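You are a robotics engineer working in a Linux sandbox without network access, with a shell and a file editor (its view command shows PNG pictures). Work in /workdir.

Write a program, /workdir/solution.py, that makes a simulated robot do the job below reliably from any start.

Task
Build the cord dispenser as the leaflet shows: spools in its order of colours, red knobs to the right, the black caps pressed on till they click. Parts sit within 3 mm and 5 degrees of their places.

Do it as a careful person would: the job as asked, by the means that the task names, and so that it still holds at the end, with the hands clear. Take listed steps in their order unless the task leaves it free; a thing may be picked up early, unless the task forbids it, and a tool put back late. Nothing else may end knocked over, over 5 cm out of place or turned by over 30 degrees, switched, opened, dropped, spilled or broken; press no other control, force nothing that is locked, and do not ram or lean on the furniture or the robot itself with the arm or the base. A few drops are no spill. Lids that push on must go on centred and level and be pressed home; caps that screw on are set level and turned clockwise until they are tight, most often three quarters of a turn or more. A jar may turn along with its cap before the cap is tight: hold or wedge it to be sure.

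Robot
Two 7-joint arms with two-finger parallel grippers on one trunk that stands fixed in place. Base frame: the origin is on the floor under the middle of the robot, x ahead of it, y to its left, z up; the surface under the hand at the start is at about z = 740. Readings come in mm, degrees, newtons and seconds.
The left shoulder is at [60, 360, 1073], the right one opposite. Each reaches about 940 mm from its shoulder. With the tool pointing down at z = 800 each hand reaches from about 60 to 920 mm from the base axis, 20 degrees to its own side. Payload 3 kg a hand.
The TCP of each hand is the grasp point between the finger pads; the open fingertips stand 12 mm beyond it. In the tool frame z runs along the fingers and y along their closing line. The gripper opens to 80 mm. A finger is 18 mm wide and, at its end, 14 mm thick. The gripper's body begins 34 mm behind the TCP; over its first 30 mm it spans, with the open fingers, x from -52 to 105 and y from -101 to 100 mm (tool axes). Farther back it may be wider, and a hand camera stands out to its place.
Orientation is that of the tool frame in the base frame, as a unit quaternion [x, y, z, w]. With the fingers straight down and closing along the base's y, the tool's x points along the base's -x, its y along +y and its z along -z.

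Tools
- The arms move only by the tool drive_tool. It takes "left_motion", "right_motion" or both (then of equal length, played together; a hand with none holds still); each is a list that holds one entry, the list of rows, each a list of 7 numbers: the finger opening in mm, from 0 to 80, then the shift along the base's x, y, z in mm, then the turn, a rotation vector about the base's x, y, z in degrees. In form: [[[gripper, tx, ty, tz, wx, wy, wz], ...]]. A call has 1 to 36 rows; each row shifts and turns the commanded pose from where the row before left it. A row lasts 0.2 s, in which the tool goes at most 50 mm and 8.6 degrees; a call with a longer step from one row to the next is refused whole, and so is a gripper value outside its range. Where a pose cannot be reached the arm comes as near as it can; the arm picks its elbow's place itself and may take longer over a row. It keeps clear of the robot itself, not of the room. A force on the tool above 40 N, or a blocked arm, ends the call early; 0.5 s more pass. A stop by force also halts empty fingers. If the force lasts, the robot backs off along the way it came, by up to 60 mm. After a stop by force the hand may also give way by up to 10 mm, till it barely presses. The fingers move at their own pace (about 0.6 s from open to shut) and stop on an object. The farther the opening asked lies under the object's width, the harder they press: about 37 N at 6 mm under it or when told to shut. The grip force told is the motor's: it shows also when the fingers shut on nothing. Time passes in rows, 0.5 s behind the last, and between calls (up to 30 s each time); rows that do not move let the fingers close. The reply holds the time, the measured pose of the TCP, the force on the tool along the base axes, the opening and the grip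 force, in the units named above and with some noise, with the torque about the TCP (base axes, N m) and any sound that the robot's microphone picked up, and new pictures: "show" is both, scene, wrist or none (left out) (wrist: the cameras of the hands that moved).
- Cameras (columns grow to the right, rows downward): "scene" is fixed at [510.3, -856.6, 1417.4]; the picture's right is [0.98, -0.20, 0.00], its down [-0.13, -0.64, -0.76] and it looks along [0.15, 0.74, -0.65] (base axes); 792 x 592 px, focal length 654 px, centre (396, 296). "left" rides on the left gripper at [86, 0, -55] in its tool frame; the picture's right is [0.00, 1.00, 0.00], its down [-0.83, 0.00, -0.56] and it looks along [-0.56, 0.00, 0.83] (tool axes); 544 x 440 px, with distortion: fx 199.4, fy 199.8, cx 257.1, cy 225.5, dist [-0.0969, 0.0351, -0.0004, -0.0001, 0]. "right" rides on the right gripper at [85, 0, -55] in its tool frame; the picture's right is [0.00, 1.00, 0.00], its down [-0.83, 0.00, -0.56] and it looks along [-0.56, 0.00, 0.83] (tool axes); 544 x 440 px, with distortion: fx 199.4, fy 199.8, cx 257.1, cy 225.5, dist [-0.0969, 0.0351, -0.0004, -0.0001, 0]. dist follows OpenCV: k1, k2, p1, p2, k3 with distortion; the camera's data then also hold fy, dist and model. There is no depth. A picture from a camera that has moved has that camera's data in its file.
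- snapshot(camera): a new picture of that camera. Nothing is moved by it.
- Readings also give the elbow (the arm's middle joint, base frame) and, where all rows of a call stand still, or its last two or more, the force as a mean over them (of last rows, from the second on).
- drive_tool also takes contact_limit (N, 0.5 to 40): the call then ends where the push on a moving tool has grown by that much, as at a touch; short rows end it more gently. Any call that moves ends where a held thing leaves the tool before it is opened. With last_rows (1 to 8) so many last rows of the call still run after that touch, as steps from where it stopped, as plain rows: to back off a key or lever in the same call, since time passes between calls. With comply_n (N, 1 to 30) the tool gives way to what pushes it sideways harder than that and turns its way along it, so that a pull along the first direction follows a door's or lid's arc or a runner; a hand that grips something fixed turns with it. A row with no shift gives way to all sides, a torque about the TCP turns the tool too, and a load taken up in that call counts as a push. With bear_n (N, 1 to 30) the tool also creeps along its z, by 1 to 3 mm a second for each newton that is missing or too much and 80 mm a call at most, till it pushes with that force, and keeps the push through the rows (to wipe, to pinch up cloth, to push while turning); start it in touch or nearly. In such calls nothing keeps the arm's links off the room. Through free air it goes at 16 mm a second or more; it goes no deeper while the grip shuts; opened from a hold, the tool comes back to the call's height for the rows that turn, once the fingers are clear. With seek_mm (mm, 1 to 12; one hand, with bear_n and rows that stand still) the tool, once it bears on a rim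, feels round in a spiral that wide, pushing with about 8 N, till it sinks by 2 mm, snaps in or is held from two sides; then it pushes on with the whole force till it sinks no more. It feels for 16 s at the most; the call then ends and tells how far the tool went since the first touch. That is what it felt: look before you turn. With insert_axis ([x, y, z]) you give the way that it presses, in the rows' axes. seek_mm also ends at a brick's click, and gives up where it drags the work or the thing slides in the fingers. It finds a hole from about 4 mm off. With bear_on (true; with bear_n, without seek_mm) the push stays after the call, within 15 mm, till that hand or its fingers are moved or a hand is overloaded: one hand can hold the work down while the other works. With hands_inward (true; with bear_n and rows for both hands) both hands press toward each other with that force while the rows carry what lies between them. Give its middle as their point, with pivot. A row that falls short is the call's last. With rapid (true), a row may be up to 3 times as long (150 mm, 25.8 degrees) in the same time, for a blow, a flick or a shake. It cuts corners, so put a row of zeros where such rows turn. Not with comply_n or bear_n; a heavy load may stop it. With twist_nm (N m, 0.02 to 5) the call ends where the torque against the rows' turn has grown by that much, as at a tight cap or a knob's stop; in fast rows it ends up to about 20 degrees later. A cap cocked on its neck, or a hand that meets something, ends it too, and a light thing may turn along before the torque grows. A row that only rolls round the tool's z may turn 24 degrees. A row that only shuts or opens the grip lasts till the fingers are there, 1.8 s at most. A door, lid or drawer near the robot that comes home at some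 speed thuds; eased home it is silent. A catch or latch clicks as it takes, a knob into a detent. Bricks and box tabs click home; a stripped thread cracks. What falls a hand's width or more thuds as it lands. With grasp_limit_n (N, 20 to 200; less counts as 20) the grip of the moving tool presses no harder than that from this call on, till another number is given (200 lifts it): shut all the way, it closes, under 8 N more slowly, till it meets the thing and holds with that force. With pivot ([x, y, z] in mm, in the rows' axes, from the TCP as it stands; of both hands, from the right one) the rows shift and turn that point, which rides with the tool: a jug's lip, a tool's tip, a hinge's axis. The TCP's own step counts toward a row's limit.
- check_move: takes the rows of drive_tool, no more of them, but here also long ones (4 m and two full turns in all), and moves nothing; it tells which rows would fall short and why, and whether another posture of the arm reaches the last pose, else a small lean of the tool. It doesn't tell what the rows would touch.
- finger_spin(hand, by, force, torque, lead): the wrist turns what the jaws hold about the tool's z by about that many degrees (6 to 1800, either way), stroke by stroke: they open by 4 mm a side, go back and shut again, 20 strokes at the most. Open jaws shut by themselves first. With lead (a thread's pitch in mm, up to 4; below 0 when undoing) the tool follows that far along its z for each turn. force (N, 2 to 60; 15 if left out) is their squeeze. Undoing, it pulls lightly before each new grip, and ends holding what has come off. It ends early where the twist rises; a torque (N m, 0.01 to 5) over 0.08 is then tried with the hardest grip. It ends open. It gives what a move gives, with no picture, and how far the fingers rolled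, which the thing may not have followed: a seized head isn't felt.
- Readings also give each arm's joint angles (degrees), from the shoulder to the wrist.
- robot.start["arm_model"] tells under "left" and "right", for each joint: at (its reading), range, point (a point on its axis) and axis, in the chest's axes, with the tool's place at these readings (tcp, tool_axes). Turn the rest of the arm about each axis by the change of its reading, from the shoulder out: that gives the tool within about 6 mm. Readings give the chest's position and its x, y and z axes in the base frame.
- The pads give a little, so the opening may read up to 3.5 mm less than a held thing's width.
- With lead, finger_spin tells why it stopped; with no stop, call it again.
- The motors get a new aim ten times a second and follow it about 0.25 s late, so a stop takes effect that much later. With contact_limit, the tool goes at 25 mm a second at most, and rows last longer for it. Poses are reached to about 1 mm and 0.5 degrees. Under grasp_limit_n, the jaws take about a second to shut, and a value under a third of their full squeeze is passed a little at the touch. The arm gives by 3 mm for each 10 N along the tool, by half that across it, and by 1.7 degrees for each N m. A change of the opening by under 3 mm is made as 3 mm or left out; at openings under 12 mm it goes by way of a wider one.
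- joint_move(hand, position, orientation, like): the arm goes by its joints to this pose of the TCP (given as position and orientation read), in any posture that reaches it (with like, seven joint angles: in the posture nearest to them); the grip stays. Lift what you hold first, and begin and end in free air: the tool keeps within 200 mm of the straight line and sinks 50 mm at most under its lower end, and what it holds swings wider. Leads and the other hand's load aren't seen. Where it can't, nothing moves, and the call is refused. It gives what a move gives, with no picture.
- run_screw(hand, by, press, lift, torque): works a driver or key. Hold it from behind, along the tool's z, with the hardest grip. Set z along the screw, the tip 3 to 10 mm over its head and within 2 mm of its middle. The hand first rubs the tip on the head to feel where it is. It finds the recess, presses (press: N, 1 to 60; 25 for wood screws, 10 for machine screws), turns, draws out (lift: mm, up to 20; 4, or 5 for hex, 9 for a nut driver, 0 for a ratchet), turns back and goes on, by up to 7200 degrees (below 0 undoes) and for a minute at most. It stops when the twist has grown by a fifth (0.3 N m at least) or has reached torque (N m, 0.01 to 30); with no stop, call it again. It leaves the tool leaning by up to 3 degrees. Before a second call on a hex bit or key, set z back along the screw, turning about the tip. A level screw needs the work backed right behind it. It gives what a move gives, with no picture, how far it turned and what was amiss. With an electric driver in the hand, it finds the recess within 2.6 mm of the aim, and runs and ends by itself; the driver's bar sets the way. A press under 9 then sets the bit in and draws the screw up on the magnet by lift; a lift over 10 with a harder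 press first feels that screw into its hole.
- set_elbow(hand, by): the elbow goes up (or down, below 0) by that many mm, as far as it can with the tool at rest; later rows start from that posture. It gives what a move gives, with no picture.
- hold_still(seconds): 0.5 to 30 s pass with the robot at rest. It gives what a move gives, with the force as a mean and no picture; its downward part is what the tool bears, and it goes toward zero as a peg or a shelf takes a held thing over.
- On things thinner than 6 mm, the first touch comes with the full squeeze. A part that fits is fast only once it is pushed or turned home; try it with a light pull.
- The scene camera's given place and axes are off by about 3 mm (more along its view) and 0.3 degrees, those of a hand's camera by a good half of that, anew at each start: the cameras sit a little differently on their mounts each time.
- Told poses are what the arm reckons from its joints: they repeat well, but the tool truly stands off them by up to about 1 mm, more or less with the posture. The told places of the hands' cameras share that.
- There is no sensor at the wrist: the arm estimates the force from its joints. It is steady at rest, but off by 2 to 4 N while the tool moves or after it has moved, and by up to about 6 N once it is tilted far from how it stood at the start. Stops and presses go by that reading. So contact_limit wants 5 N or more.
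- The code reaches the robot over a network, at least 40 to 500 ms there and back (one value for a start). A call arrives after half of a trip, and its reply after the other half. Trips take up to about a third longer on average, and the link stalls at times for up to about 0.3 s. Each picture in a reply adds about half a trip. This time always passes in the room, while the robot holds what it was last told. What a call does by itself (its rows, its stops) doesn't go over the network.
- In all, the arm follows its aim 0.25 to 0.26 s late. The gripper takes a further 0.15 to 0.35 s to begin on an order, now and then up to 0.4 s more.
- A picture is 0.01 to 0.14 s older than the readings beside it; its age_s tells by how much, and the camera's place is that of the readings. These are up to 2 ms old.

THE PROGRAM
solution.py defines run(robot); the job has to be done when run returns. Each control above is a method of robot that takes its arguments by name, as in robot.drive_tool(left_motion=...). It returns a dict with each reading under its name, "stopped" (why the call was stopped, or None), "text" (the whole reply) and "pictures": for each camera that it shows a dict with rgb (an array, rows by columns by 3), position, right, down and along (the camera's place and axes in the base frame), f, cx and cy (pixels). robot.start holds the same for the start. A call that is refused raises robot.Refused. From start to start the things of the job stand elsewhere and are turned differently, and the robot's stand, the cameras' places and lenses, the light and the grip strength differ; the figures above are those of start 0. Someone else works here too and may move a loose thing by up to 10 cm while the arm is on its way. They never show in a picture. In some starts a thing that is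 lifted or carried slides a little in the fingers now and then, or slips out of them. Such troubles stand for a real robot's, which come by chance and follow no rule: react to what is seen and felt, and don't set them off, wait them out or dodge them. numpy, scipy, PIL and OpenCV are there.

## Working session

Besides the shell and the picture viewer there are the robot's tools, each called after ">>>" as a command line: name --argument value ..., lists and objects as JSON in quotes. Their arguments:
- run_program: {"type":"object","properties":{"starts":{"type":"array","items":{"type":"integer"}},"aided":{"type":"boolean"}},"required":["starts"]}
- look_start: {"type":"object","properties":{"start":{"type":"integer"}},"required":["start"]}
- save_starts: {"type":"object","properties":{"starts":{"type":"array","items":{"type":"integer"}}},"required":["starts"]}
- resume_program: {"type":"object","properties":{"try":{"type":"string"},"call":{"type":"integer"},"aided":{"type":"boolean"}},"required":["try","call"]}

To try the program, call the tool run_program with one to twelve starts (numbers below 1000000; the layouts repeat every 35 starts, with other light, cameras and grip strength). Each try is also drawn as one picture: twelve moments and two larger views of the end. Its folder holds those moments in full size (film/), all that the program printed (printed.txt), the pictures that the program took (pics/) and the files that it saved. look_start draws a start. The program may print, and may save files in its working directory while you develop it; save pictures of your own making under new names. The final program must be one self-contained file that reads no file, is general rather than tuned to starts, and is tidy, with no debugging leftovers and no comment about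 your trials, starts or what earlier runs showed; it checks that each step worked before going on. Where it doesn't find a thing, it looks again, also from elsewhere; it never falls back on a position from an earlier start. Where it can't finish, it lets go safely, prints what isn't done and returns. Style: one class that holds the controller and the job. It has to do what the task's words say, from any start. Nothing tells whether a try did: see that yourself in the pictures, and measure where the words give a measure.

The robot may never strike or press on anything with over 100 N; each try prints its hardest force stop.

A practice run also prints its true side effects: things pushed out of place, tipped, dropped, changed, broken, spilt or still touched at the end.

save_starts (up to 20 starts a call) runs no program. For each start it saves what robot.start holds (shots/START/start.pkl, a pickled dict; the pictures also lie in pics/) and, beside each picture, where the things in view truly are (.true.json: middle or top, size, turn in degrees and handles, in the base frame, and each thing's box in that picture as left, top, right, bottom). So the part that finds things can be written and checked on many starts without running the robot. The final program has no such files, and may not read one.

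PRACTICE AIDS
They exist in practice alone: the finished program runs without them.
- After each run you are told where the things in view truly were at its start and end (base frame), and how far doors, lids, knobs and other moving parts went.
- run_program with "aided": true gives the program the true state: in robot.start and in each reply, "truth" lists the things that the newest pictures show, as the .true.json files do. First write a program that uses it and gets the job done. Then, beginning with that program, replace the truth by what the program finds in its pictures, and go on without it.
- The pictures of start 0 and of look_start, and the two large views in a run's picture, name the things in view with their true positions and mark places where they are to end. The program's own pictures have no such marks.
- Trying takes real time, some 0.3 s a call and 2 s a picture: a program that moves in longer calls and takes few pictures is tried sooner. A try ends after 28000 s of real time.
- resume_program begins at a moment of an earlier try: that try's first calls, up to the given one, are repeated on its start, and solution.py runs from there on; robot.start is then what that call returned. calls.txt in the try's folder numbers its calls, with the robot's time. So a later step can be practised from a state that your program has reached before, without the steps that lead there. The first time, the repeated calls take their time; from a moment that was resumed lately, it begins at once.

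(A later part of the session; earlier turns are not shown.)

```bash
cd /workdir; ls; wc -l dev/*.py; ls w | head -80; ls runs | tail -30
```

```text
dev
pics
runs
shots
solution.py
start0
w
    52 dev/base.py
   378 dev/core.py
   202 dev/exp1.py
   137 dev/harness.py
  1045 dev/job.py
    29 dev/ld.py
    37 dev/m1.py
    26 dev/m2.py
    38 dev/m3.py
    23 dev/m4.py
    52 dev/m5.py
    58 dev/m6.py
    29 dev/m7.py
    33 dev/m7b.py
    16 dev/mont.py
   341 dev/see.py
    92 dev/vis.py
  2588 total
a.png
a.py
b.png
build.py
c.png
cal0.pkl
cal14.pkl
cal15.pkl
droprun.py
e1.py
ed.py
ev.sh
fallback1.py
hist.py
m0.png
m12.png
m24.png
o.png
pads.pkl
pairs.py
q.py
spoolpairs.pkl
stub.py
t1.py
t2.py
t3.py
t4.py
t5.py
t6.py
t_rows.py
t_slide.py
t_slide2.py
tr.sh
why.py
028_start6
028_start7
029_start2
030_start2
031_start4
032_start6
033_start10
033_start11
033_start12
033_start4
033_start5
033_start6
033_start8
033_start9
034_start1013
034_start1014
035_start16
035_start17
035_start18
035_start19
035_start20
035_start21
035_start22
035_start24
036_start25
036_start26
036_start27
036_start28
036_start29
036_start30
```

```bash
cd /workdir; cat dev/core.py
```

```text
import cv2
import numpy as np
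from scipy.spatial.transform import Rotation

HANDS = ("left", "right")
X, Y, Z = np.eye(3)
DOWN = np.diag([-1.0, 1.0, -1.0])

# The hand camera as it is meant to sit in the tool frame.
CAMERA_PLACE = np.array([85.0, 0.0, -55.0])
CAMERA_AXES = Rotation.from_euler("YZ", [-34.2, 90], degrees=True).as_matrix()
PALM_TINT = np.array([1.03, 1.0, 0.94])


class Record:
    """A plain bundle of named values."""

    def __init__(self, **values):
        self.__dict__.update(values)


# ---------------------------------------------------------------- geometry

def unit(v):
    return v / np.maximum(np.linalg.norm(v, axis=-1, keepdims=True), 1e-9)


def wrap(angle, period=360.0):
    return (angle + period / 2) % period - period / 2


def turned(rotvec):
    return Rotation.from_rotvec(np.radians(rotvec)).as_matrix()


def axes_of(heading, pitch=0.0, roll=0.0):
    """Axes whose x points along heading and rises by pitch, rolled about the level heading."""
    (ch, cp, cr), (sh, sp, sr) = np.cos(np.radians([heading, pitch, roll])), np.sin(np.radians([heading, pitch, roll]))
    return (np.array([[ch, -sh, 0], [sh, ch, 0], [0, 0, 1]]) @ np.array([[1, 0, 0], [0, cr, -sr], [0, sr, cr]])
            @ np.array([[cp, 0, -sp], [0, 1, 0], [sp, 0, cp]]))


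def pose_from(place, axes, near=0.0):
    """The pose (x, y, z, heading, pitch, roll) of a frame, its heading within half a turn of near."""
    level = np.hypot(axes[0, 1], axes[1, 1])
    if level > 1e-6:
        angles = np.arctan2([-axes[0, 1], axes[2, 0], axes[2, 1]], [axes[1, 1], axes[2, 2], level])
    else:
        angles = np.arctan2([axes[1, 0], 0, axes[2, 1]], [axes[0, 0], 1, 0])
    heading, pitch, roll = np.degrees(angles)
    return np.array([*place, near + wrap(heading - near), pitch, roll])


def pose_at(place, heading=0.0, pitch=0.0, roll=0.0):
    return np.array([*place, heading, pitch, roll], float)


def point_on(pose, local):
    return pose[:3] + np.asarray(local, float) @ axes_of(*pose[3:]).T


def point_in(pose, point):
    return (np.asarray(point, float) - pose[:3]) @ axes_of(*pose[3:])


def compose(pose, local):
    return pose_from(point_on(pose, local[:3]), axes_of(*pose[3:]) @ axes_of(*local[3:]), pose[3] + local[3])


def relative(pose, other):
    return pose_from(point_in(pose, other[:3]), axes_of(*pose[3:]).T @ axes_of(*other[3:]), other[3] - pose[3])


def inverse(pose):
    return relative(pose, np.zeros(6))


def shifted(pose, shift):
    return pose + np.r_[shift, 0, 0, 0]


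def distance(a, b):
    return np.linalg.norm(a[:3] - b[:3])


def angle_between(a, b):
    return np.degrees(np.arccos(np.clip((np.sum(axes_of(*a[3:]) * axes_of(*b[3:])) - 1) / 2, -1, 1)))


def blend(start, end, count):
    """So many poses from start to end, over which the lean and the twist about the leaning axis change evenly."""
    def split(pose):
        axes = axes_of(*pose[3:])
        lean = unit(np.cross(Z, axes[:, 2])) * np.degrees(np.arccos(min(axes[2, 2], 1)))
        return np.r_[pose[:3], lean, pose_from(pose[:3], turned(-lean) @ axes, pose[3])[3]]

    return np.array([pose_from(step[:3], turned(step[3:6]) @ axes_of(step[6]), step[6])
                     for step in np.linspace(split(start), split(end), count)])


def boxes_at(pose, shape, margin=0.0):
    """A shape is a list of boxes (middle, half size); placed at a pose, each becomes a row of middle, axes and half size."""
    axes = axes_of(*pose[3:])
    return np.array([[pose[:3] + axes @ middle, *axes.T, np.add(half, margin)] for middle, half in shape])


def overlap(these, those):
    """Whether any of these placed boxes cuts into any of those."""
    a, b = np.broadcast_arrays(these[:, None], those[None])
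    across = np.cross(a[..., 1:4, None, :], b[..., None, 1:4, :]).reshape(*a.shape[:2], 9, 3)
    ways = np.concatenate([a[..., 1:4, :], b[..., 1:4, :], across], -2).swapaxes(-1, -2)
    gap = np.abs((a - b)[..., :1, :] @ ways) - sum(box[..., 4:, :] @ np.abs(box[..., 1:4, :] @ ways) for box in (a, b))
    return (gap.max(-1) < 1e-6).any()


# ----------------------------------------------------------------- cameras
# A hand's frame has x the way its camera faces, y along the closing line and z from the fingers to the wrist.

def white_balance(picture):
    """Gains that take out a hand camera's colour cast, judged by the grey palm at the foot of its picture."""
    rgb = np.asarray(picture["rgb"])
    rows, columns = rgb.shape[:2]
    palm = np.median(rgb[-rows // 11:-5, columns // 4:-columns // 4].reshape(-1, 3), 0) + 1
    return np.clip(PALM_TINT * palm[1] / palm, 0.75, 1.33)


def make_view(picture, tcp, opening, mount, gains=1.0):
    told = Rotation.from_matrix(np.array([picture["right"], picture["down"], picture["along"]], float).T).as_matrix()
    rgb = (np.asarray(picture["rgb"]) * gains / 255).astype(np.float32)
    view = Record(
        rgb=rgb, light=cv2.GaussianBlur(rgb ** 2.2, (0, 0), 0.6),
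        tcp=np.array(tcp, float), tool=told @ CAMERA_AXES.T, opening=opening, blocks=[], tints={},
        focal=np.array([picture["f"], picture.get("fy", picture["f"])]),
        centre=np.array([picture["cx"], picture["cy"]]), lens=np.array(picture.get("dist", np.zeros(5)), float))
    view.hand = pose_from(view.tcp, view.tool @ DOWN)
    return mounted(view, mount)


def mounted(view, mount):
    view.eye = view.tcp + view.tool @ (CAMERA_PLACE + mount[:3])
    view.axes = view.tool @ CAMERA_AXES @ turned(mount[3:])
    return view


def project(view, points):
    q = (points - view.eye) @ view.axes
    depth = np.maximum(q[..., 2], 1.0)
    x, y = q[..., 0] / depth, q[..., 1] / depth
    r = np.minimum(x * x + y * y, 9.0)
    k1, k2, p1, p2, k3 = view.lens
    gain = 1 + r * (k1 + r * (k2 + r * k3))
    return np.stack([x * gain + 2 * p1 * x * y + p2 * (r + 2 * x * x),
                     y * gain + p1 * (r + 2 * y * y) + 2 * p2 * x * y], -1) * view.focal + view.centre


def ray_through(view, uv):
    (fx, fy), (cx, cy) = view.focal, view.centre
    flat = cv2.undistortPointsIter(np.reshape(uv, (-1, 1, 2)).astype(float), np.array([[fx, 0, cx], [0, fy, cy], [0, 0, 1]]),
                                   view.lens, None, None, (cv2.TERM_CRITERIA_COUNT, 25, 0))[:, 0]
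    return np.c_[flat, np.ones(len(flat))] @ view.axes.T


def ground(view, uv, level):
    """Where the rays through these pixels meet the given height."""
    rays = ray_through(view, uv)
    return view.eye + rays * ((level - view.eye[2]) / np.minimum(rays[:, 2:], -0.02))


def behind(eye, points, pose, half):
    """Whether a box stands between the eye and each point."""
    start = point_in(pose, eye)
    way = point_in(pose, points) - start
    way = np.where(np.abs(way) < 1e-6, 1e-6, way)
    a, b = (-np.asarray(half) - start) / way, (np.asarray(half) - start) / way
    enter, leave = np.minimum(a, b).max(-1), np.maximum(a, b).min(-1)
    return (enter < leave) & (enter > 0) & (enter < 1)


def hand_screens(opening):
    """The boxes of the palm and the fingers that hide things from the hand's camera."""
    boxes = [((0, 0, 74), (28, 102, 41))]
    for side in (-1, 1):
        boxes += [((0, side * (opening / 2 + 8.6), -2), (11, 7.4, 11)), ((0, side * (opening / 2 + 16), 22), (13, 12, 14))]
    return boxes


def in_sight(view, points):
    uv = project(view, points)
    seen = ((uv > 4) & (uv < np.array(view.rgb.shape[1::-1]) - 5)).all(-1)
    eye, local = point_in(view.hand, view.eye), point_in(view.hand, points)
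    for middle, half in hand_screens(view.opening):
        seen &= ~behind(eye, local, pose_at(middle, 0), half)
    for pose, half in view.blocks:
        seen &= ~behind(view.eye, points, pose, half)
    return seen


def sample(image, uv):
    flat = uv.reshape(len(uv), -1, 2).astype(np.float32)
    values = cv2.remap(image, flat[..., 0], flat[..., 1], cv2.INTER_LINEAR, borderMode=cv2.BORDER_REPLICATE)
    return values.reshape(uv.shape[:-1] + image.shape[2:])


# ------------------------------------------------------------ edge fitting
# An outline is an array of rows: point, tangent, outward way, sign of the outward change (0: any), whether it shows.

def edge(a, b, out, count, sign=1, shows=True, inset=0.04):
    a, b = np.array(a, float), np.array(b, float)
    rows = np.empty((count, 11))
    rows[:, :3] = a + (b - a) * np.linspace(inset, 1 - inset, count)[:, None]
    rows[:, 3:] = [*(b - a) / np.linalg.norm(b - a), *out, sign, shows]
    return rows


def arc(centre, u, v, radius, angles, out=None, sign=1, shows=True):
    c, s = np.cos(angles)[:, None], np.sin(angles)[:, None]
    rows = np.empty((len(angles), 11))
    rows[:, :3], rows[:, 3:6] = centre + radius * (c * u + s * v), c * v - s * u
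    rows[:, 6:9] = c * u + s * v if out is None else out
    rows[:, 9], rows[:, 10] = sign, shows
    return rows


def placed(pose, parts):
    rows, axes = np.vstack(parts), axes_of(*pose[3:])
    rows[:, :9] = (rows[:, :9].reshape(-1, 3) @ axes.T).reshape(-1, 9)
    rows[:, :3] += pose[:3]
    return rows


def find_edges(view, image, outline, width, floor):
    """For each point of an outline the nearest clear edge across it: its place, normal and contrast."""
    points = outline[:, :3]
    uv = project(view, points)
    along = unit(project(view, points + 0.5 * outline[:, 3:6]) - uv)
    normal = np.stack([-along[:, 1], along[:, 0]], 1)
    normal *= np.where(((project(view, points + 0.5 * outline[:, 6:9]) - uv) * normal).sum(1) < 0, -1, 1)[:, None]
    steps = np.arange(-width - 2, width + 2.01, 0.5)
    grid = (uv[:, None, None] + steps[None, :, None, None] * normal[:, None, None]
            + np.array([-1.2, 0, 1.2])[None, None, :, None] * along[:, None, None])
    profile = sample(image, grid).mean(2).reshape(len(uv), len(steps), -1)
    change = profile[:, 2:] - profile[:, :-2]
    sign = outline[:, 9:10]
    slope = np.where(sign == 0, np.sqrt((change ** 2).mean(2)), change.mean(2) * sign)
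    contrast = slope / (np.abs(profile[:, 1:-1]).mean(2) + floor)
    steps = steps[1:-1]
    peak = np.zeros(slope.shape, bool)
    peak[:, 1:-1] = (slope[:, 1:-1] >= slope[:, :-2]) & (slope[:, 1:-1] > slope[:, 2:])
    merit = np.where(peak & (np.abs(steps) <= width), contrast * np.exp(-0.8 * (steps / width) ** 2), 0)
    row, best = np.arange(len(uv)), np.clip(merit.argmax(1), 1, len(steps) - 2)
    a, b, c = (slope[row, best + k] for k in (-1, 0, 1))
    offset = steps[best] + np.clip(0.25 * (a - c) / np.minimum(a - 2 * b + c, -1e-9), -0.5, 0.5)
    return uv + offset[:, None] * normal, normal, np.where(merit[row, best] > 0, contrast[row, best], 0)


def fit(views, model, guess, spread, channel=None, widths=(8, 6, 4, 3, 2), swell=0.01):
    """Adjusts the numbers in guess, each within about its spread, until model(numbers, view) lies on the edges seen.

    The edges are sought in the light, or in a channel that runs from about 0 to 1. They may all lie some swell pixels
    outside or inside the outline. Returns the numbers and, for the worst view, the share of the outline that found an edge.
    """
    guess, spread = np.r_[guess, 0.0], np.r_[spread, swell]
    numbers, free = guess.copy(), np.flatnonzero(spread > 0)
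    images = [channel(view) if channel else view.light for view in views]
    floor, weak = (0.7, 0.05) if channel else (0.015, 0.04)

    def misses(values):
        return [((project(view, model(values[:-1], view)[keep, :3]) - uv) * normal).sum(1) + values[-1]
                for view, (keep, uv, normal, _) in zip(views, found)]

    for width in widths:
        found = []
        for view, image in zip(views, images):
            outline = model(numbers[:-1], view)
            keep = (outline[:, 10] > 1) | (outline[:, 10] > 0) & in_sight(view, outline[:, :3])
            if keep.sum() < 6:
                return guess[:-1], 0.0
            found.append((keep, *find_edges(view, image, outline[keep], width, floor)))
        trust = np.concatenate([np.clip(f[3] / weak - 0.5, 0, 2) / 2 for f in found])
        miss = np.concatenate(misses(numbers))
        slopes = np.stack([(np.concatenate(misses(numbers + 0.02 * step)) - miss) / 0.02
                           for step in np.eye(len(numbers))[free]], 1)
        for _ in range(4):
            weight = trust / (1 + (miss / max(0.3, width / 5)) ** 2) / 0.3 ** 2
            step = np.linalg.solve(slopes.T @ (slopes * weight[:, None]) + np.diag(spread[free] ** -2.0),
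                                   slopes.T @ (weight * miss) + (numbers - guess)[free] / spread[free] ** 2)
            numbers[free] -= step
            miss = miss - slopes @ step
    return numbers[:-1], min(np.mean((np.abs(m) < 1.0) & (f[3] > weak)) for m, f in zip(misses(numbers), found))


# ---------------------------------------------------------------- outlines

PLINTH_HALF = np.array([91.8, 63.75])
PLINTH_HEIGHT = 28.0
SLOT_X = 73.5
CHEEK_HALF = np.array([50.0, 4.5, 30.5])
ROW_Y = 28.0
ROD_TIP = 179.0


def pad_outline(view):
    parts = []
    for side in (1, -1):
        inner, outer = side * (view.opening / 2 + 1), side * (view.opening / 2 + 9.4)
        parts += [edge((-8.75, inner, -9.57), (-8.75, outer, -9.57), -Z, 6, 1, 2, 0.2),
                  edge((-8.75, outer, -9.57), (-8.75, outer, 4.44), side * Y, 8, 1, 2, 0.15),
                  edge((-8.75, outer, 4.44), (10.93, outer, 4.44), side * Y, 8, 1, 2, 0.15),
                  edge((10.93, inner, 4.44), (10.93, outer, 4.44), X, 6, 1, 2, 0.2)]
    return placed(view.hand, parts)


def plinth_outline(pose, view, open_slots=()):
    """The plinth's frame lies in the middle of its top, x to the right and y to the back."""
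    (a, b), low, eye = PLINTH_HALF, -25.8, point_in(pose, view.eye)
    parts = []
    for s in (1, -1):
        parts += [edge((-a, s * b, 0), (a, s * b, 0), s * Y, 30, 1, eye[1] * s < b - 3),
                  edge((-a, s * b, low), (a, s * b, low), s * Y - Z, 30, 1, eye[1] * s > b + 15),
                  edge((s * a, -b, 0), (s * a, b, 0), s * X, 24, 1, eye[0] * s < a - 3),
                  edge((s * a, -b, low), (s * a, b, low), s * X - Z, 24, 1, eye[0] * s > a + 15)]
        for t in (1, -1):
            parts.append(edge((s * a, t * b, low + 2), (s * a, t * b, -2), s * X + t * Y, 5, 1,
                              (eye[0] * s > a) != (eye[1] * t > b)))
    for s in open_slots:
        inner, outer, half = s * 68.23, s * 80.5, 51.55
        parts += [edge((outer, -half, 0), (outer, half, 0), s * X, 16),
                  edge((inner, -half, 0), (inner, half, 0), -s * X, 16, 1, eye[0] * s > 38),
                  *(edge((inner, t * half, 0), (outer, t * half, 0), t * Y, 3) for t in (1, -1))]
    return placed(pose, parts)


def cheek_outline(pose, view, depth=44.0):
    """A cheek's frame lies in its middle, x along it and y through it; depth is how much of its height is in the open."""
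    (a, b, top), eye = CHEEK_HALF, point_in(pose, view.eye)
    face, end = np.copysign(b, eye[1]), np.copysign(a, eye[0])
    parts = []
    for s in (1, -1):
        parts += [edge((-a, s * b, top), (a, s * b, top), s * Y, 20, 0),
                  edge((s * a, -b, top), (s * a, b, top), s * X, 5, 0, inset=0.2),
                  edge((-end, s * b, top), (-end, s * b, top - depth), -end * X, 10, 0, eye[1] * s > 30),
                  edge((end, s * b, top), (end, s * b, top - depth), s * Y, 10, 0, abs(eye[0]) > a + 15 or eye[1] * s > 30),
                  arc((s * ROW_Y, face, 0.5), X, Z, 4.0, np.arange(12) * np.pi / 6, None, 0, abs(eye[1]) > 0.45 * eye[2])]
    if depth >= 2 * top:
        parts += [edge((end, -b, -top), (end, b, -top), -Z, 8, 0, abs(eye[0]) > a + 15, 0.2),
                  edge((-a, face, -top), (a, face, -top), -Z, 20, 0, abs(eye[1]) > 30)]
    return placed(pose, parts)


def cylinder_outline(pose, view, half, radius, flange=0.0, sign=-1, count=10):
    """The outline of a cylinder along the x of pose; between flanges that stand so far above it only its near side shows."""
    eye = point_in(pose, view.eye)
    u = unit(eye * [0, 1, 1] + 1e-6 * Z)
    v = np.cross(X, u)
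    rim = np.arccos(min(radius / (np.hypot(*eye[1:]) + 1e-6), 0.9))
    parts = []
    for s in (-1, 1):
        side, facing = np.cos(rim) * u + s * np.sin(rim) * v, eye[0] * s > half
        angles = np.linspace(-0.8, 0.8, 13) * rim + np.pi * (facing and not flange)
        parts += [edge(radius * side - half * X, radius * side + half * X, side, count, sign, inset=1.5 / count),
                  arc(s * half * X, u, v, radius + flange * facing, angles, s * X, sign)]
    return placed(pose, parts)


def spool_outline(pose, view):
    return cylinder_outline(pose, view, 15.6, 13.9, 0.8)


def button_outline(pose, view, sign=-1):
    """The outline of a cap or of a rod's knob."""
    return cylinder_outline(pose, view, 8.4, 9.9, 0, sign)


def shaft_outline(pose, view):
    """A rod's frame lies in the middle of its knob, x toward its tip."""
    shaft = cylinder_outline(compose(pose, pose_at((100, 0, 0), 0)), view, 82, 3.3, 0, -1, 14)
    tip = cylinder_outline(compose(pose, pose_at((ROD_TIP - 3.7, 0, 0), 0)), view, 3, 3.1)
    return np.vstack([shaft[:14], shaft[27:41], tip[-13:]])
```

```bash
cd /workdir; cat dev/see.py
```

```text
from contextlib import suppress
from itertools import islice, permutations, product
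from core import *

# ------------------------------------------------------------ finding things

TABLE = 740.0
BOARD_TOP = TABLE + 8
SPOOL_CRADLE_LEVEL = TABLE + 25.3
ROD_CRADLE_LEVEL = TABLE + 26.6
PLINTH_TOP = TABLE + PLINTH_HEIGHT
SPOOL_BOARD_HALF = np.array([82.0, 122.0])
ROD_BOARD_HALF = np.array([105.0, 122.0])
LEAFLET_X = 980.0
WORKPLACE = np.array([[440.0, -760.0], [1000.0, 400.0]])


def darkness(view):
    return -np.log(view.light.mean(2) + 0.01)


def warmth(view):
    return 3 * np.log((view.light[..., 0] + 0.01) / (view.light[..., 2] + 0.01))


def slope_map(views, channel, top, foot, grain):
    """The workplace from above: how the channel changes along x and along y, no edge counting for more than a clear one.

    A thing that stands out in the channel shows its far edges at the height of its top and its near ones at its foot.
    """
    xs, ys = (np.arange(low, high, grain) for low, high in WORKPLACE.T)
    total, count = np.zeros((len(xs), len(ys), 2), np.float32), np.zeros((len(xs), len(ys), 1), np.float32)
    for view in views:
        image = channel(view).astype(np.float32)
        for level, side in ((top, 1), (foot, -1)):
            points = np.stack([*np.meshgrid(xs, ys, indexing="ij"), np.full((len(xs), len(ys)), level)], -1)
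            slopes = np.stack(np.gradient(cv2.GaussianBlur(sample(image, project(view, points)), (0, 0), 1.0)), -1)
            back = unit(view.eye - points)
            weight = cv2.erode(in_sight(view, points).astype(np.uint8), np.ones((5, 5), np.uint8))[..., None] * back[..., 2:] ** 4
            fits = side * (slopes * back[..., :2]).sum(-1, keepdims=True) > 0
            total += weight * fits * slopes / (np.linalg.norm(slopes, axis=-1, keepdims=True) + 0.08)
            count += weight / 2
    return total / (count + 0.02)


def find_rectangles(views, half, channel, levels, headings, count=1, grain=2.0):
    """The level rectangles of this size that stand out most in the channel, as poses of their tops; levels are those of top and foot."""
    slopes = slope_map(views, channel, *levels, grain)
    reach = int(np.hypot(*half) / grain) + 3
    grid = np.stack(np.meshgrid(*[np.arange(-reach, reach + 1) * grain] * 2, indexing="ij"), -1)
    scores = []
    for heading in headings:
        inside = np.clip((half - np.abs(grid @ axes_of(heading)[:2, :2])).min(-1) / (2 * grain) + 0.5, 0, 1)
        scores.append(sum(cv2.filter2D(slopes[..., k], -1, np.gradient(inside, axis=k).astype(np.float32),
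                                       borderType=cv2.BORDER_CONSTANT) for k in (0, 1)))
    scores, found = np.array(scores) * grain / (4 * half.sum()), []
    for _ in range(count):
        turn, i, j = np.unravel_index(scores.argmax(), scores.shape)
        found.append((pose_at((*WORKPLACE[0] + grain * np.array([i, j]), levels[0]), headings[turn]), scores.max()))
        scores[:, max(i - 8, 0):i + 9, max(j - 8, 0):j + 9] = -1
    return found


def find_table_edge(views, grain=2.0):
    """The table's near edge, as a pose on it whose x points into the table, and how clearly it shows."""
    slopes = slope_map(views, lambda view: warmth(view) - darkness(view) / 2, TABLE, TABLE, grain)[..., 0]
    ys, xs = np.arange(-500.0, 250.0, 5), np.arange(WORKPLACE[0, 0], 700, grain)
    lines = [(x, heading) for x in xs for heading in np.arange(-8, 8.1, 0.5)]
    cells = np.array([np.c_[ys, x - ys * np.tan(np.radians(heading))] for x, heading in lines])
    scores = sample(slopes, (cells - WORKPLACE[0, ::-1]) / grain).mean(1)
    x, heading = lines[scores.argmax()]
    return pose_at((x, 0, TABLE), heading), scores.max()


# ---------------------------------------------------------- coloured things

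# Hue, how far it may be off, and the least saturation.
TINTS = {"red": (0, 13, 0.48), "orange": (24, 8, 0.66), "yellow": (49, 9, 0.56),
         "green": (118, 30, 0.38), "blue": (224, 18, 0.45), "purple": (275, 20, 0.36)}


def ramp(values, width):
    return np.clip(values / width + 0.5, 0, 1)


def tinted(view, colour):
    """For each pixel how surely it has this colour, from 0 to 1."""
    if colour not in view.tints:
        hue, saturation, value = cv2.split(cv2.cvtColor(cv2.GaussianBlur(view.rgb, (0, 0), 0.7), cv2.COLOR_RGB2HSV))
        if colour == "black":
            value = value / cv2.blur(cv2.dilate(cv2.medianBlur(value, 5), np.ones((31, 31), np.uint8)), (41, 41))
            view.tints[colour] = ramp(0.36 + 0.26 * ramp(0.33 - saturation, 0.15) - value, 0.3)
        else:
            middle, play, least = TINTS[colour]
            view.tints[colour] = (ramp(play - np.abs(wrap(hue - middle)), play) * ramp(saturation - least, 0.3)
                                  * ramp(value - 0.06, 0.04))
    return view.tints[colour]


def patches(view, colour):
    """The middle and the hull of each solid patch of this colour."""
    mask = cv2.morphologyEx((tinted(view, colour) > 0.45).astype(np.uint8), cv2.MORPH_OPEN, np.ones((2, 2), np.uint8))
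    found = []
    for rim in cv2.findContours(mask, cv2.RETR_EXTERNAL, cv2.CHAIN_APPROX_NONE)[0]:
        hull, (left, top, width, height) = cv2.convexHull(rim)[:, 0], cv2.boundingRect(rim)
        inside = cv2.fillConvexPoly(np.zeros((height, width), np.uint8), hull - [left, top], 1) > 0
        solid = mask[top:top + height, left:left + width][inside].mean() > (0.7 if colour == "black" else 0.45)
        if solid and cv2.contourArea(hull) > 3:
            found.append((np.array(cv2.minAreaRect(hull)[0]) - 0.5, hull.astype(np.float32)))
    return found


def find_blobs(view, colour, level):
    """The place and the width of each patch of this colour, taken to lie at the given height."""
    blobs = []
    for middle, hull in patches(view, colour):
        place = ground(view, middle, level)[0]
        area = cv2.contourArea(ground(view, hull, level)[:, :2].astype(np.float32))
        if in_sight(view, place):
            blobs.append((place, np.sqrt(area * unit(view.eye - place)[2])))
    return blobs


def chroma(view, colour):
    """How strongly each pixel leans to this colour's hue; unlike tinted, it changes evenly across an edge."""
    red, green, blue = cv2.split(cv2.GaussianBlur(view.rgb, (0, 0), 0.6))
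    hue = np.radians(TINTS[colour][0])
    lean = (red - (green + blue) / 2) * np.cos(hue) + 0.866 * (green - blue) * np.sin(hue)
    return (1.5 * lean / (np.maximum(np.maximum(red, green), blue) + 0.1)).astype(np.float32)


def redness(view):
    red, green, blue = cv2.split(cv2.GaussianBlur(view.rgb, (0, 0), 0.6))
    return 1.2 * (red - 2 * green + blue) / (red + 0.25)


def rod_tint(view):
    """High on a red knob and on a steel shaft, which is cooler than the wood and the table round it."""
    return 2 * np.maximum(redness(view) - 0.15, 0) - np.minimum(warmth(view), 2.5) / 3


def shaft_heading(views, knob):
    """The way in which a shaft leads off from this place, and how clearly it does."""
    headings, scores = np.arange(-180.0, 180.0, 1.0), 0
    along = np.stack([np.cos(np.radians(headings)), np.sin(np.radians(headings)), np.full(len(headings), -0.015)], 1)[:, None]
    line = knob + along * np.arange(16.0, 172.0, 4)[:, None]
    for view in views:
        image, aside = cv2.GaussianBlur(rod_tint(view), (0, 0), 1.0), 8 * unit(np.cross(along, view.eye - line))
        middle, one, other = (sample(image, project(view, line + k * aside)) for k in (0, 1, -1))
        stands_out = np.clip((middle - np.maximum(one, other)) / 0.1, 0, 1)
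        scores = scores + (stands_out * in_sight(view, line)).mean(1) / len(views)
    return headings[scores.argmax()], scores.max()


def hollowness(view, cap, end):
    """How much darker than its rim the middle of this end of a cap is: near 0 at the closed end."""
    turn = np.arange(24) * np.pi / 12
    discs = np.array([[(8.5 * end, r * np.cos(a), r * np.sin(a)) for a in turn] for r in (1.5, 3.0, 4.5, 6.0)])
    value = sample(view.rgb.max(2), project(view, point_on(cap, discs)))
    return 1 - np.percentile(value[:3], 15) / np.percentile(value[2:], 70)


def read_leaflet(view):
    """The colours of the back row and of the front row, from left to right, in the leaflet's picture from above; and its y."""
    spots = {}
    for colour in TINTS:
        rays = np.array([ray_through(view, middle)[0] for middle, _ in patches(view, colour)]).reshape(-1, 3)
        upright = view.eye + rays * (LEAFLET_X - view.eye[0]) / np.maximum(rays[:, :1], 0.05)
        spots[colour] = (upright[:, 1:] * [-1, 1])[upright[:, 2] > TABLE - 20]
    if not all(map(len, spots.values())):
        return None
    grid = np.array([(column, row, 1) for row in (1, 0) for column in range(3)], float)
    orders, best = np.array(list(permutations(range(6)))), (0.12, None)
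    for seed in spots["purple"]:
        near = [group[np.argsort(np.linalg.norm(group - seed, axis=1))[:count]]
                for group, count in zip(spots.values(), (3, 2, 2, 1, 1, 1))]
        for six in product(*near):
            points = np.array(six)[orders]
            frames = np.linalg.pinv(grid) @ points
            across, up = frames[:, 0], frames[:, 1]
            square = (across[:, 0] > 4 * np.abs(across[:, 1])) & (up[:, 1] > 2 * np.abs(up[:, 0]))
            miss = np.where(square, np.abs(grid @ frames - points).max((1, 2)) / (np.abs(across[:, 0]) + 1e-6), 9)
            if miss.min() < best[0]:
                best = miss.min(), (np.array(list(spots))[orders[miss.argmin()]].reshape(2, 3).tolist(), -np.mean(six, 0)[0])
    return best[1]


# ------------------------------------------------------------ measuring parts
# Each measure takes the views, the part and a guess of its pose, and gives its pose and how well that fits.

def best_of(fits):
    return max(fits, key=lambda result: result[1])


def blob_near(view, part, place):
    """The place of the patch of the part's colour and size that lies nearest to this place, at its height."""
    places = [spot for spot, width in find_blobs(view, part.colour, place[2]) if 0.6 < width / part.kind.blob < 1.35]
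    return min(places, key=lambda spot: distance(spot, place), default=None)


def blob_centre(views, part, place):
    """Where the views' rays to the part's patch meet."""
    spots = [blob_near(view, part, place) for view in views]
    if any(spot is None or distance(spot, place) > 35 for spot in spots):
        return None
    across = [np.eye(3) - np.outer(way, way) for way in (unit(spot - view.eye) for spot, view in zip(spots, views))]
    return np.linalg.solve(sum(across) + 0.002 * np.eye(3), sum(a @ spot for a, spot in zip(across, spots)) + 0.002 * place)


def measure_cylinder(views, part, guess, outline):
    centre = blob_centre(views, part, guess[:3])
    if centre is None:
        return guess, 0.0
    pitches, spread = ((0, 35, -35), [6, 6, 6, 25, 8, 0]) if len(views) > 1 else ((0,), [6, 6, 0, 25, 0, 0])
    turns = [guess[3:5], (0, 90), *product((0, 45, 90, 135), pitches)]
    return best_of(fit(views, outline, pose_at(centre, *turn), spread, lambda view: tinted(view, part.colour), swell=0.7)
                   for turn in turns)


def at_rest(pose):
    """A cylinder that is found nearly lying or nearly standing is just that."""
    way = axes_of(*pose[3:])[:, 0]
    heading, pitch = np.degrees([np.arctan2(way[1], way[0]), np.arcsin(np.clip(way[2], -1, 1))])
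    return pose_at(pose[:3], heading, 0 if abs(pitch) < 7 else np.copysign(90, pitch) if abs(pitch) > 80 else pitch)


def measure_spool(views, part, guess):
    pose, score = measure_cylinder(views, part, guess, spool_outline)
    pose = at_rest(pose)
    cradled = abs(pose[2] - SPOOL_CRADLE_LEVEL) < 4 and not pose[4]
    if cradled:
        pose[2] = SPOOL_CRADLE_LEVEL
    spread = [3, 3, 0 if cradled or len(views) == 1 else 3, 5, 0, 0]
    return fit(views, spool_outline, pose, spread, lambda view: chroma(view, part.colour), (4, 3, 2), 0.7)[0], score


def coverage(view, colour, pose, half, radius):
    """How much of the side of a cylinder here has this colour; None if too little of it is in sight."""
    eye = point_in(pose, view.eye)
    angles = np.arctan2(eye[2], eye[1]) + np.linspace(-1, 1, 9)
    points = point_on(pose, [(x, radius * np.cos(a), radius * np.sin(a)) for x in np.linspace(-half, half, 9) for a in angles])
    points = points[in_sight(view, points)]
    return sample(tinted(view, colour), project(view, points)).mean() if len(points) > 45 else None


def measure_cap(views, part, guess):
    rough = measure_cylinder(views, part, guess, lambda pose, view: cylinder_outline(pose, view, 7.4, 9.6))
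    fine = fit(views, lambda pose, view: button_outline(pose, view, 1), at_rest(rough[0]), [2, 2, 2, 6, 3, 0], None, (4, 3, 2), 0.5)
    pose, score = fine if fine[1] > 0.6 else rough
    black = min(sample(tinted(view, "black"), project(view, point_on(pose, 5 * np.vstack([np.eye(3), -np.eye(3)])))).mean() for view in views)
    return at_rest(pose), score * min(black / 0.7, 1) * (rough[1] > 0)


def measure_knob(views, guess):
    return fit(views, button_outline, guess, [5, 5, 5 * (len(views) > 1), 0, 0, 0], redness, swell=0.5)


def on_line(rod, knob):
    """Whether a rod with its knob here has its tip in its holes."""
    if rod.goal is None:
        return False
    x, y, z = point_in(rod.goal, knob)
    return -166 < x < 8 and abs(y) < 4 - x / 25 and -4 + x / 16 < z < 4


def measure_rod(views, part, guess):
    centre = blob_centre(views, part, guess[:3])
    if centre is None:
        return guess, 0.0
    knob, score = measure_knob(views, pose_at(centre, guess[3]))
    if on_line(part, knob[:3]):
        return measure_knob(views, pose_at(knob[:3], part.goal[3]))
    heading, clearness = shaft_heading(views, centre)
    knob, score = measure_knob(views, pose_at(centre, heading))
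    pose, _ = best_of(fit(views, shaft_outline, knob + [0, 0, 0, 0, pitch, 0], [0, 0, 0, 3, 3, 0], rod_tint, swell=0.3)
                      for pitch in (0, -4, 4))
    if len(views) == 1 or abs(pose[2] - ROD_CRADLE_LEVEL) < 2 and abs(pose[4]) < 2:
        pose[[2, 4]] = ROD_CRADLE_LEVEL, 0
    return pose, score * (clearness > 0.35)


def measure_cheek(views, part, guess):
    return best_of(fit(views, cheek_outline, compose(guess, pose_at((0, aside, 0), turn)), [5, 5, 1.5, 3, 0, 0])
                   for aside in (0, -5, 5) for turn in (0, -3, 3))


def measure_slide(view, part, gripped):
    """How a held cheek or rod now sits in the fingers, in which it may have sunk and tipped since it was gripped."""
    down = -axes_of(*view.hand[3:])[2] * [1, 0, 1]

    def held(numbers):
        sunk, tipped, ahead, aside, askew = numbers
        return compose(pose_at(sunk * down + ahead * np.cross(Y, down) + aside * Y, askew, tipped), gripped)

    def model(numbers, view):
        pose = compose(view.hand, held(numbers))
        if part.kind is CHEEK:
            return cheek_outline(pose, view, 2 * CHEEK_HALF[2])
        return np.vstack([button_outline(pose, view), shaft_outline(pose, view)])

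    channel, sinks, tips = (None, (0, 5, 10, 15, 20), (0, -6, 6)) if part.kind is CHEEK else (rod_tint, (0, 4), (0, -2, 2, 4, 7, 11, 16))
    fits = [fit([view], model, [sunk, tipped, 0, 0, 0], [3, 2, 0.5, 0.7, 0.5], channel, (6, 4, 3, 2), 0.3)
            for sunk, tipped in product(sinks, tips)]
    (sunk, tipped, _, aside, askew), score = max(fits, key=lambda found: found[1] - 0.004 * np.abs(found[0][:2]).sum())
    if part.kind is CHEEK:
        return held([sunk * (abs(sunk) > 3.5), tipped * (abs(tipped) > 5), 0, 0, 0]), score
    slid = max(abs(sunk), abs(sunk + ROD_TIP * np.radians(tipped))) > 3
    return held([sunk * slid, tipped * slid, 0, aside, askew]), score


# --------------------------------------------------------------------- parts

def grasp(place, heading, pitch, width, penalty=0.0):
    """A hand's pose in a part's frame, the part's width between the pads, and how many degrees of lean it is worth to avoid."""
    return Record(pose=pose_at(place, heading, pitch), width=width, penalty=penalty)


def slanted(rise, heading, pitch, width, penalty):
    return grasp(axes_of(heading, pitch) @ (rise * Z), heading, pitch, width, penalty)


ROLLS = [axes_of(0, 0, roll) for roll in (*range(-8, 9, 2), *range(10, 351, 5))]

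# turns leave a part looking the same; rests are the height, pitch and roll at which it stays put on the table.
SPOOL = Record(
    shape=[((0, 0, 0), (22, 14.5, 9)), ((0, 0, 0), (22, 9, 14.5))], blob=29, measure=measure_spool, rests=[(14.5, 0, 0), (19.8, 15, 0), (23.6, 30, 0)],
    turns=np.array([flip @ roll for flip in (axes_of(0), axes_of(180)) for roll in ROLLS]),
    grasps=[slanted(7.5, 0, 0, 28, 0), slanted(4, 90, 0, 44, 12), *(slanted(9, 0, pitch, 28, 5) for pitch in (-20, 20)),
            *(slanted(7, 0, pitch, 28, 15) for pitch in (-90, -70, -45, 45))])
CAP = Record(
    shape=[((0, 0, 0), (9, 10, 10))], blob=19, measure=measure_cap, rests=[(10, 0, 0)], turns=np.array(ROLLS),
    grasps=[grasp((-1, 0, 8.3), 0, 0, 20), grasp((-1, 0, 8.3), 180, 0, 20, 15),
            *(slanted(10, heading, pitch, 20, 10) for heading in (0, 180) for pitch in (-45, 45))])
ROD = Record(
    shape=[((0, 0, 0), (9, 10, 10)), ((94, 0, 0), (85, 3.5, 3.5))], blob=19, measure=measure_rod, rests=[(10, -2.1, 0)],
    turns=np.array(ROLLS),
    grasps=[grasp((-7, 0, 3), 180, -50, 20), grasp((-7, 0, 3.5), 180, -42, 20, 25), grasp((0, 0, 5), 180, -10, 20, 40)])
CHEEK = Record(
    shape=[((0, 0, 0), CHEEK_HALF)], blob=None, measure=measure_cheek, rests=[],
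    turns=np.array([axes_of(heading, pitch) for heading in (0, 180) for pitch in (0, 180)]),
    grasps=[grasp((0, 0, 11), 0, 8, 9), grasp((0, 0, 15), 0, 20, 9, 5), grasp((0, 0, 29), 0, 0, 9, 40)])
```

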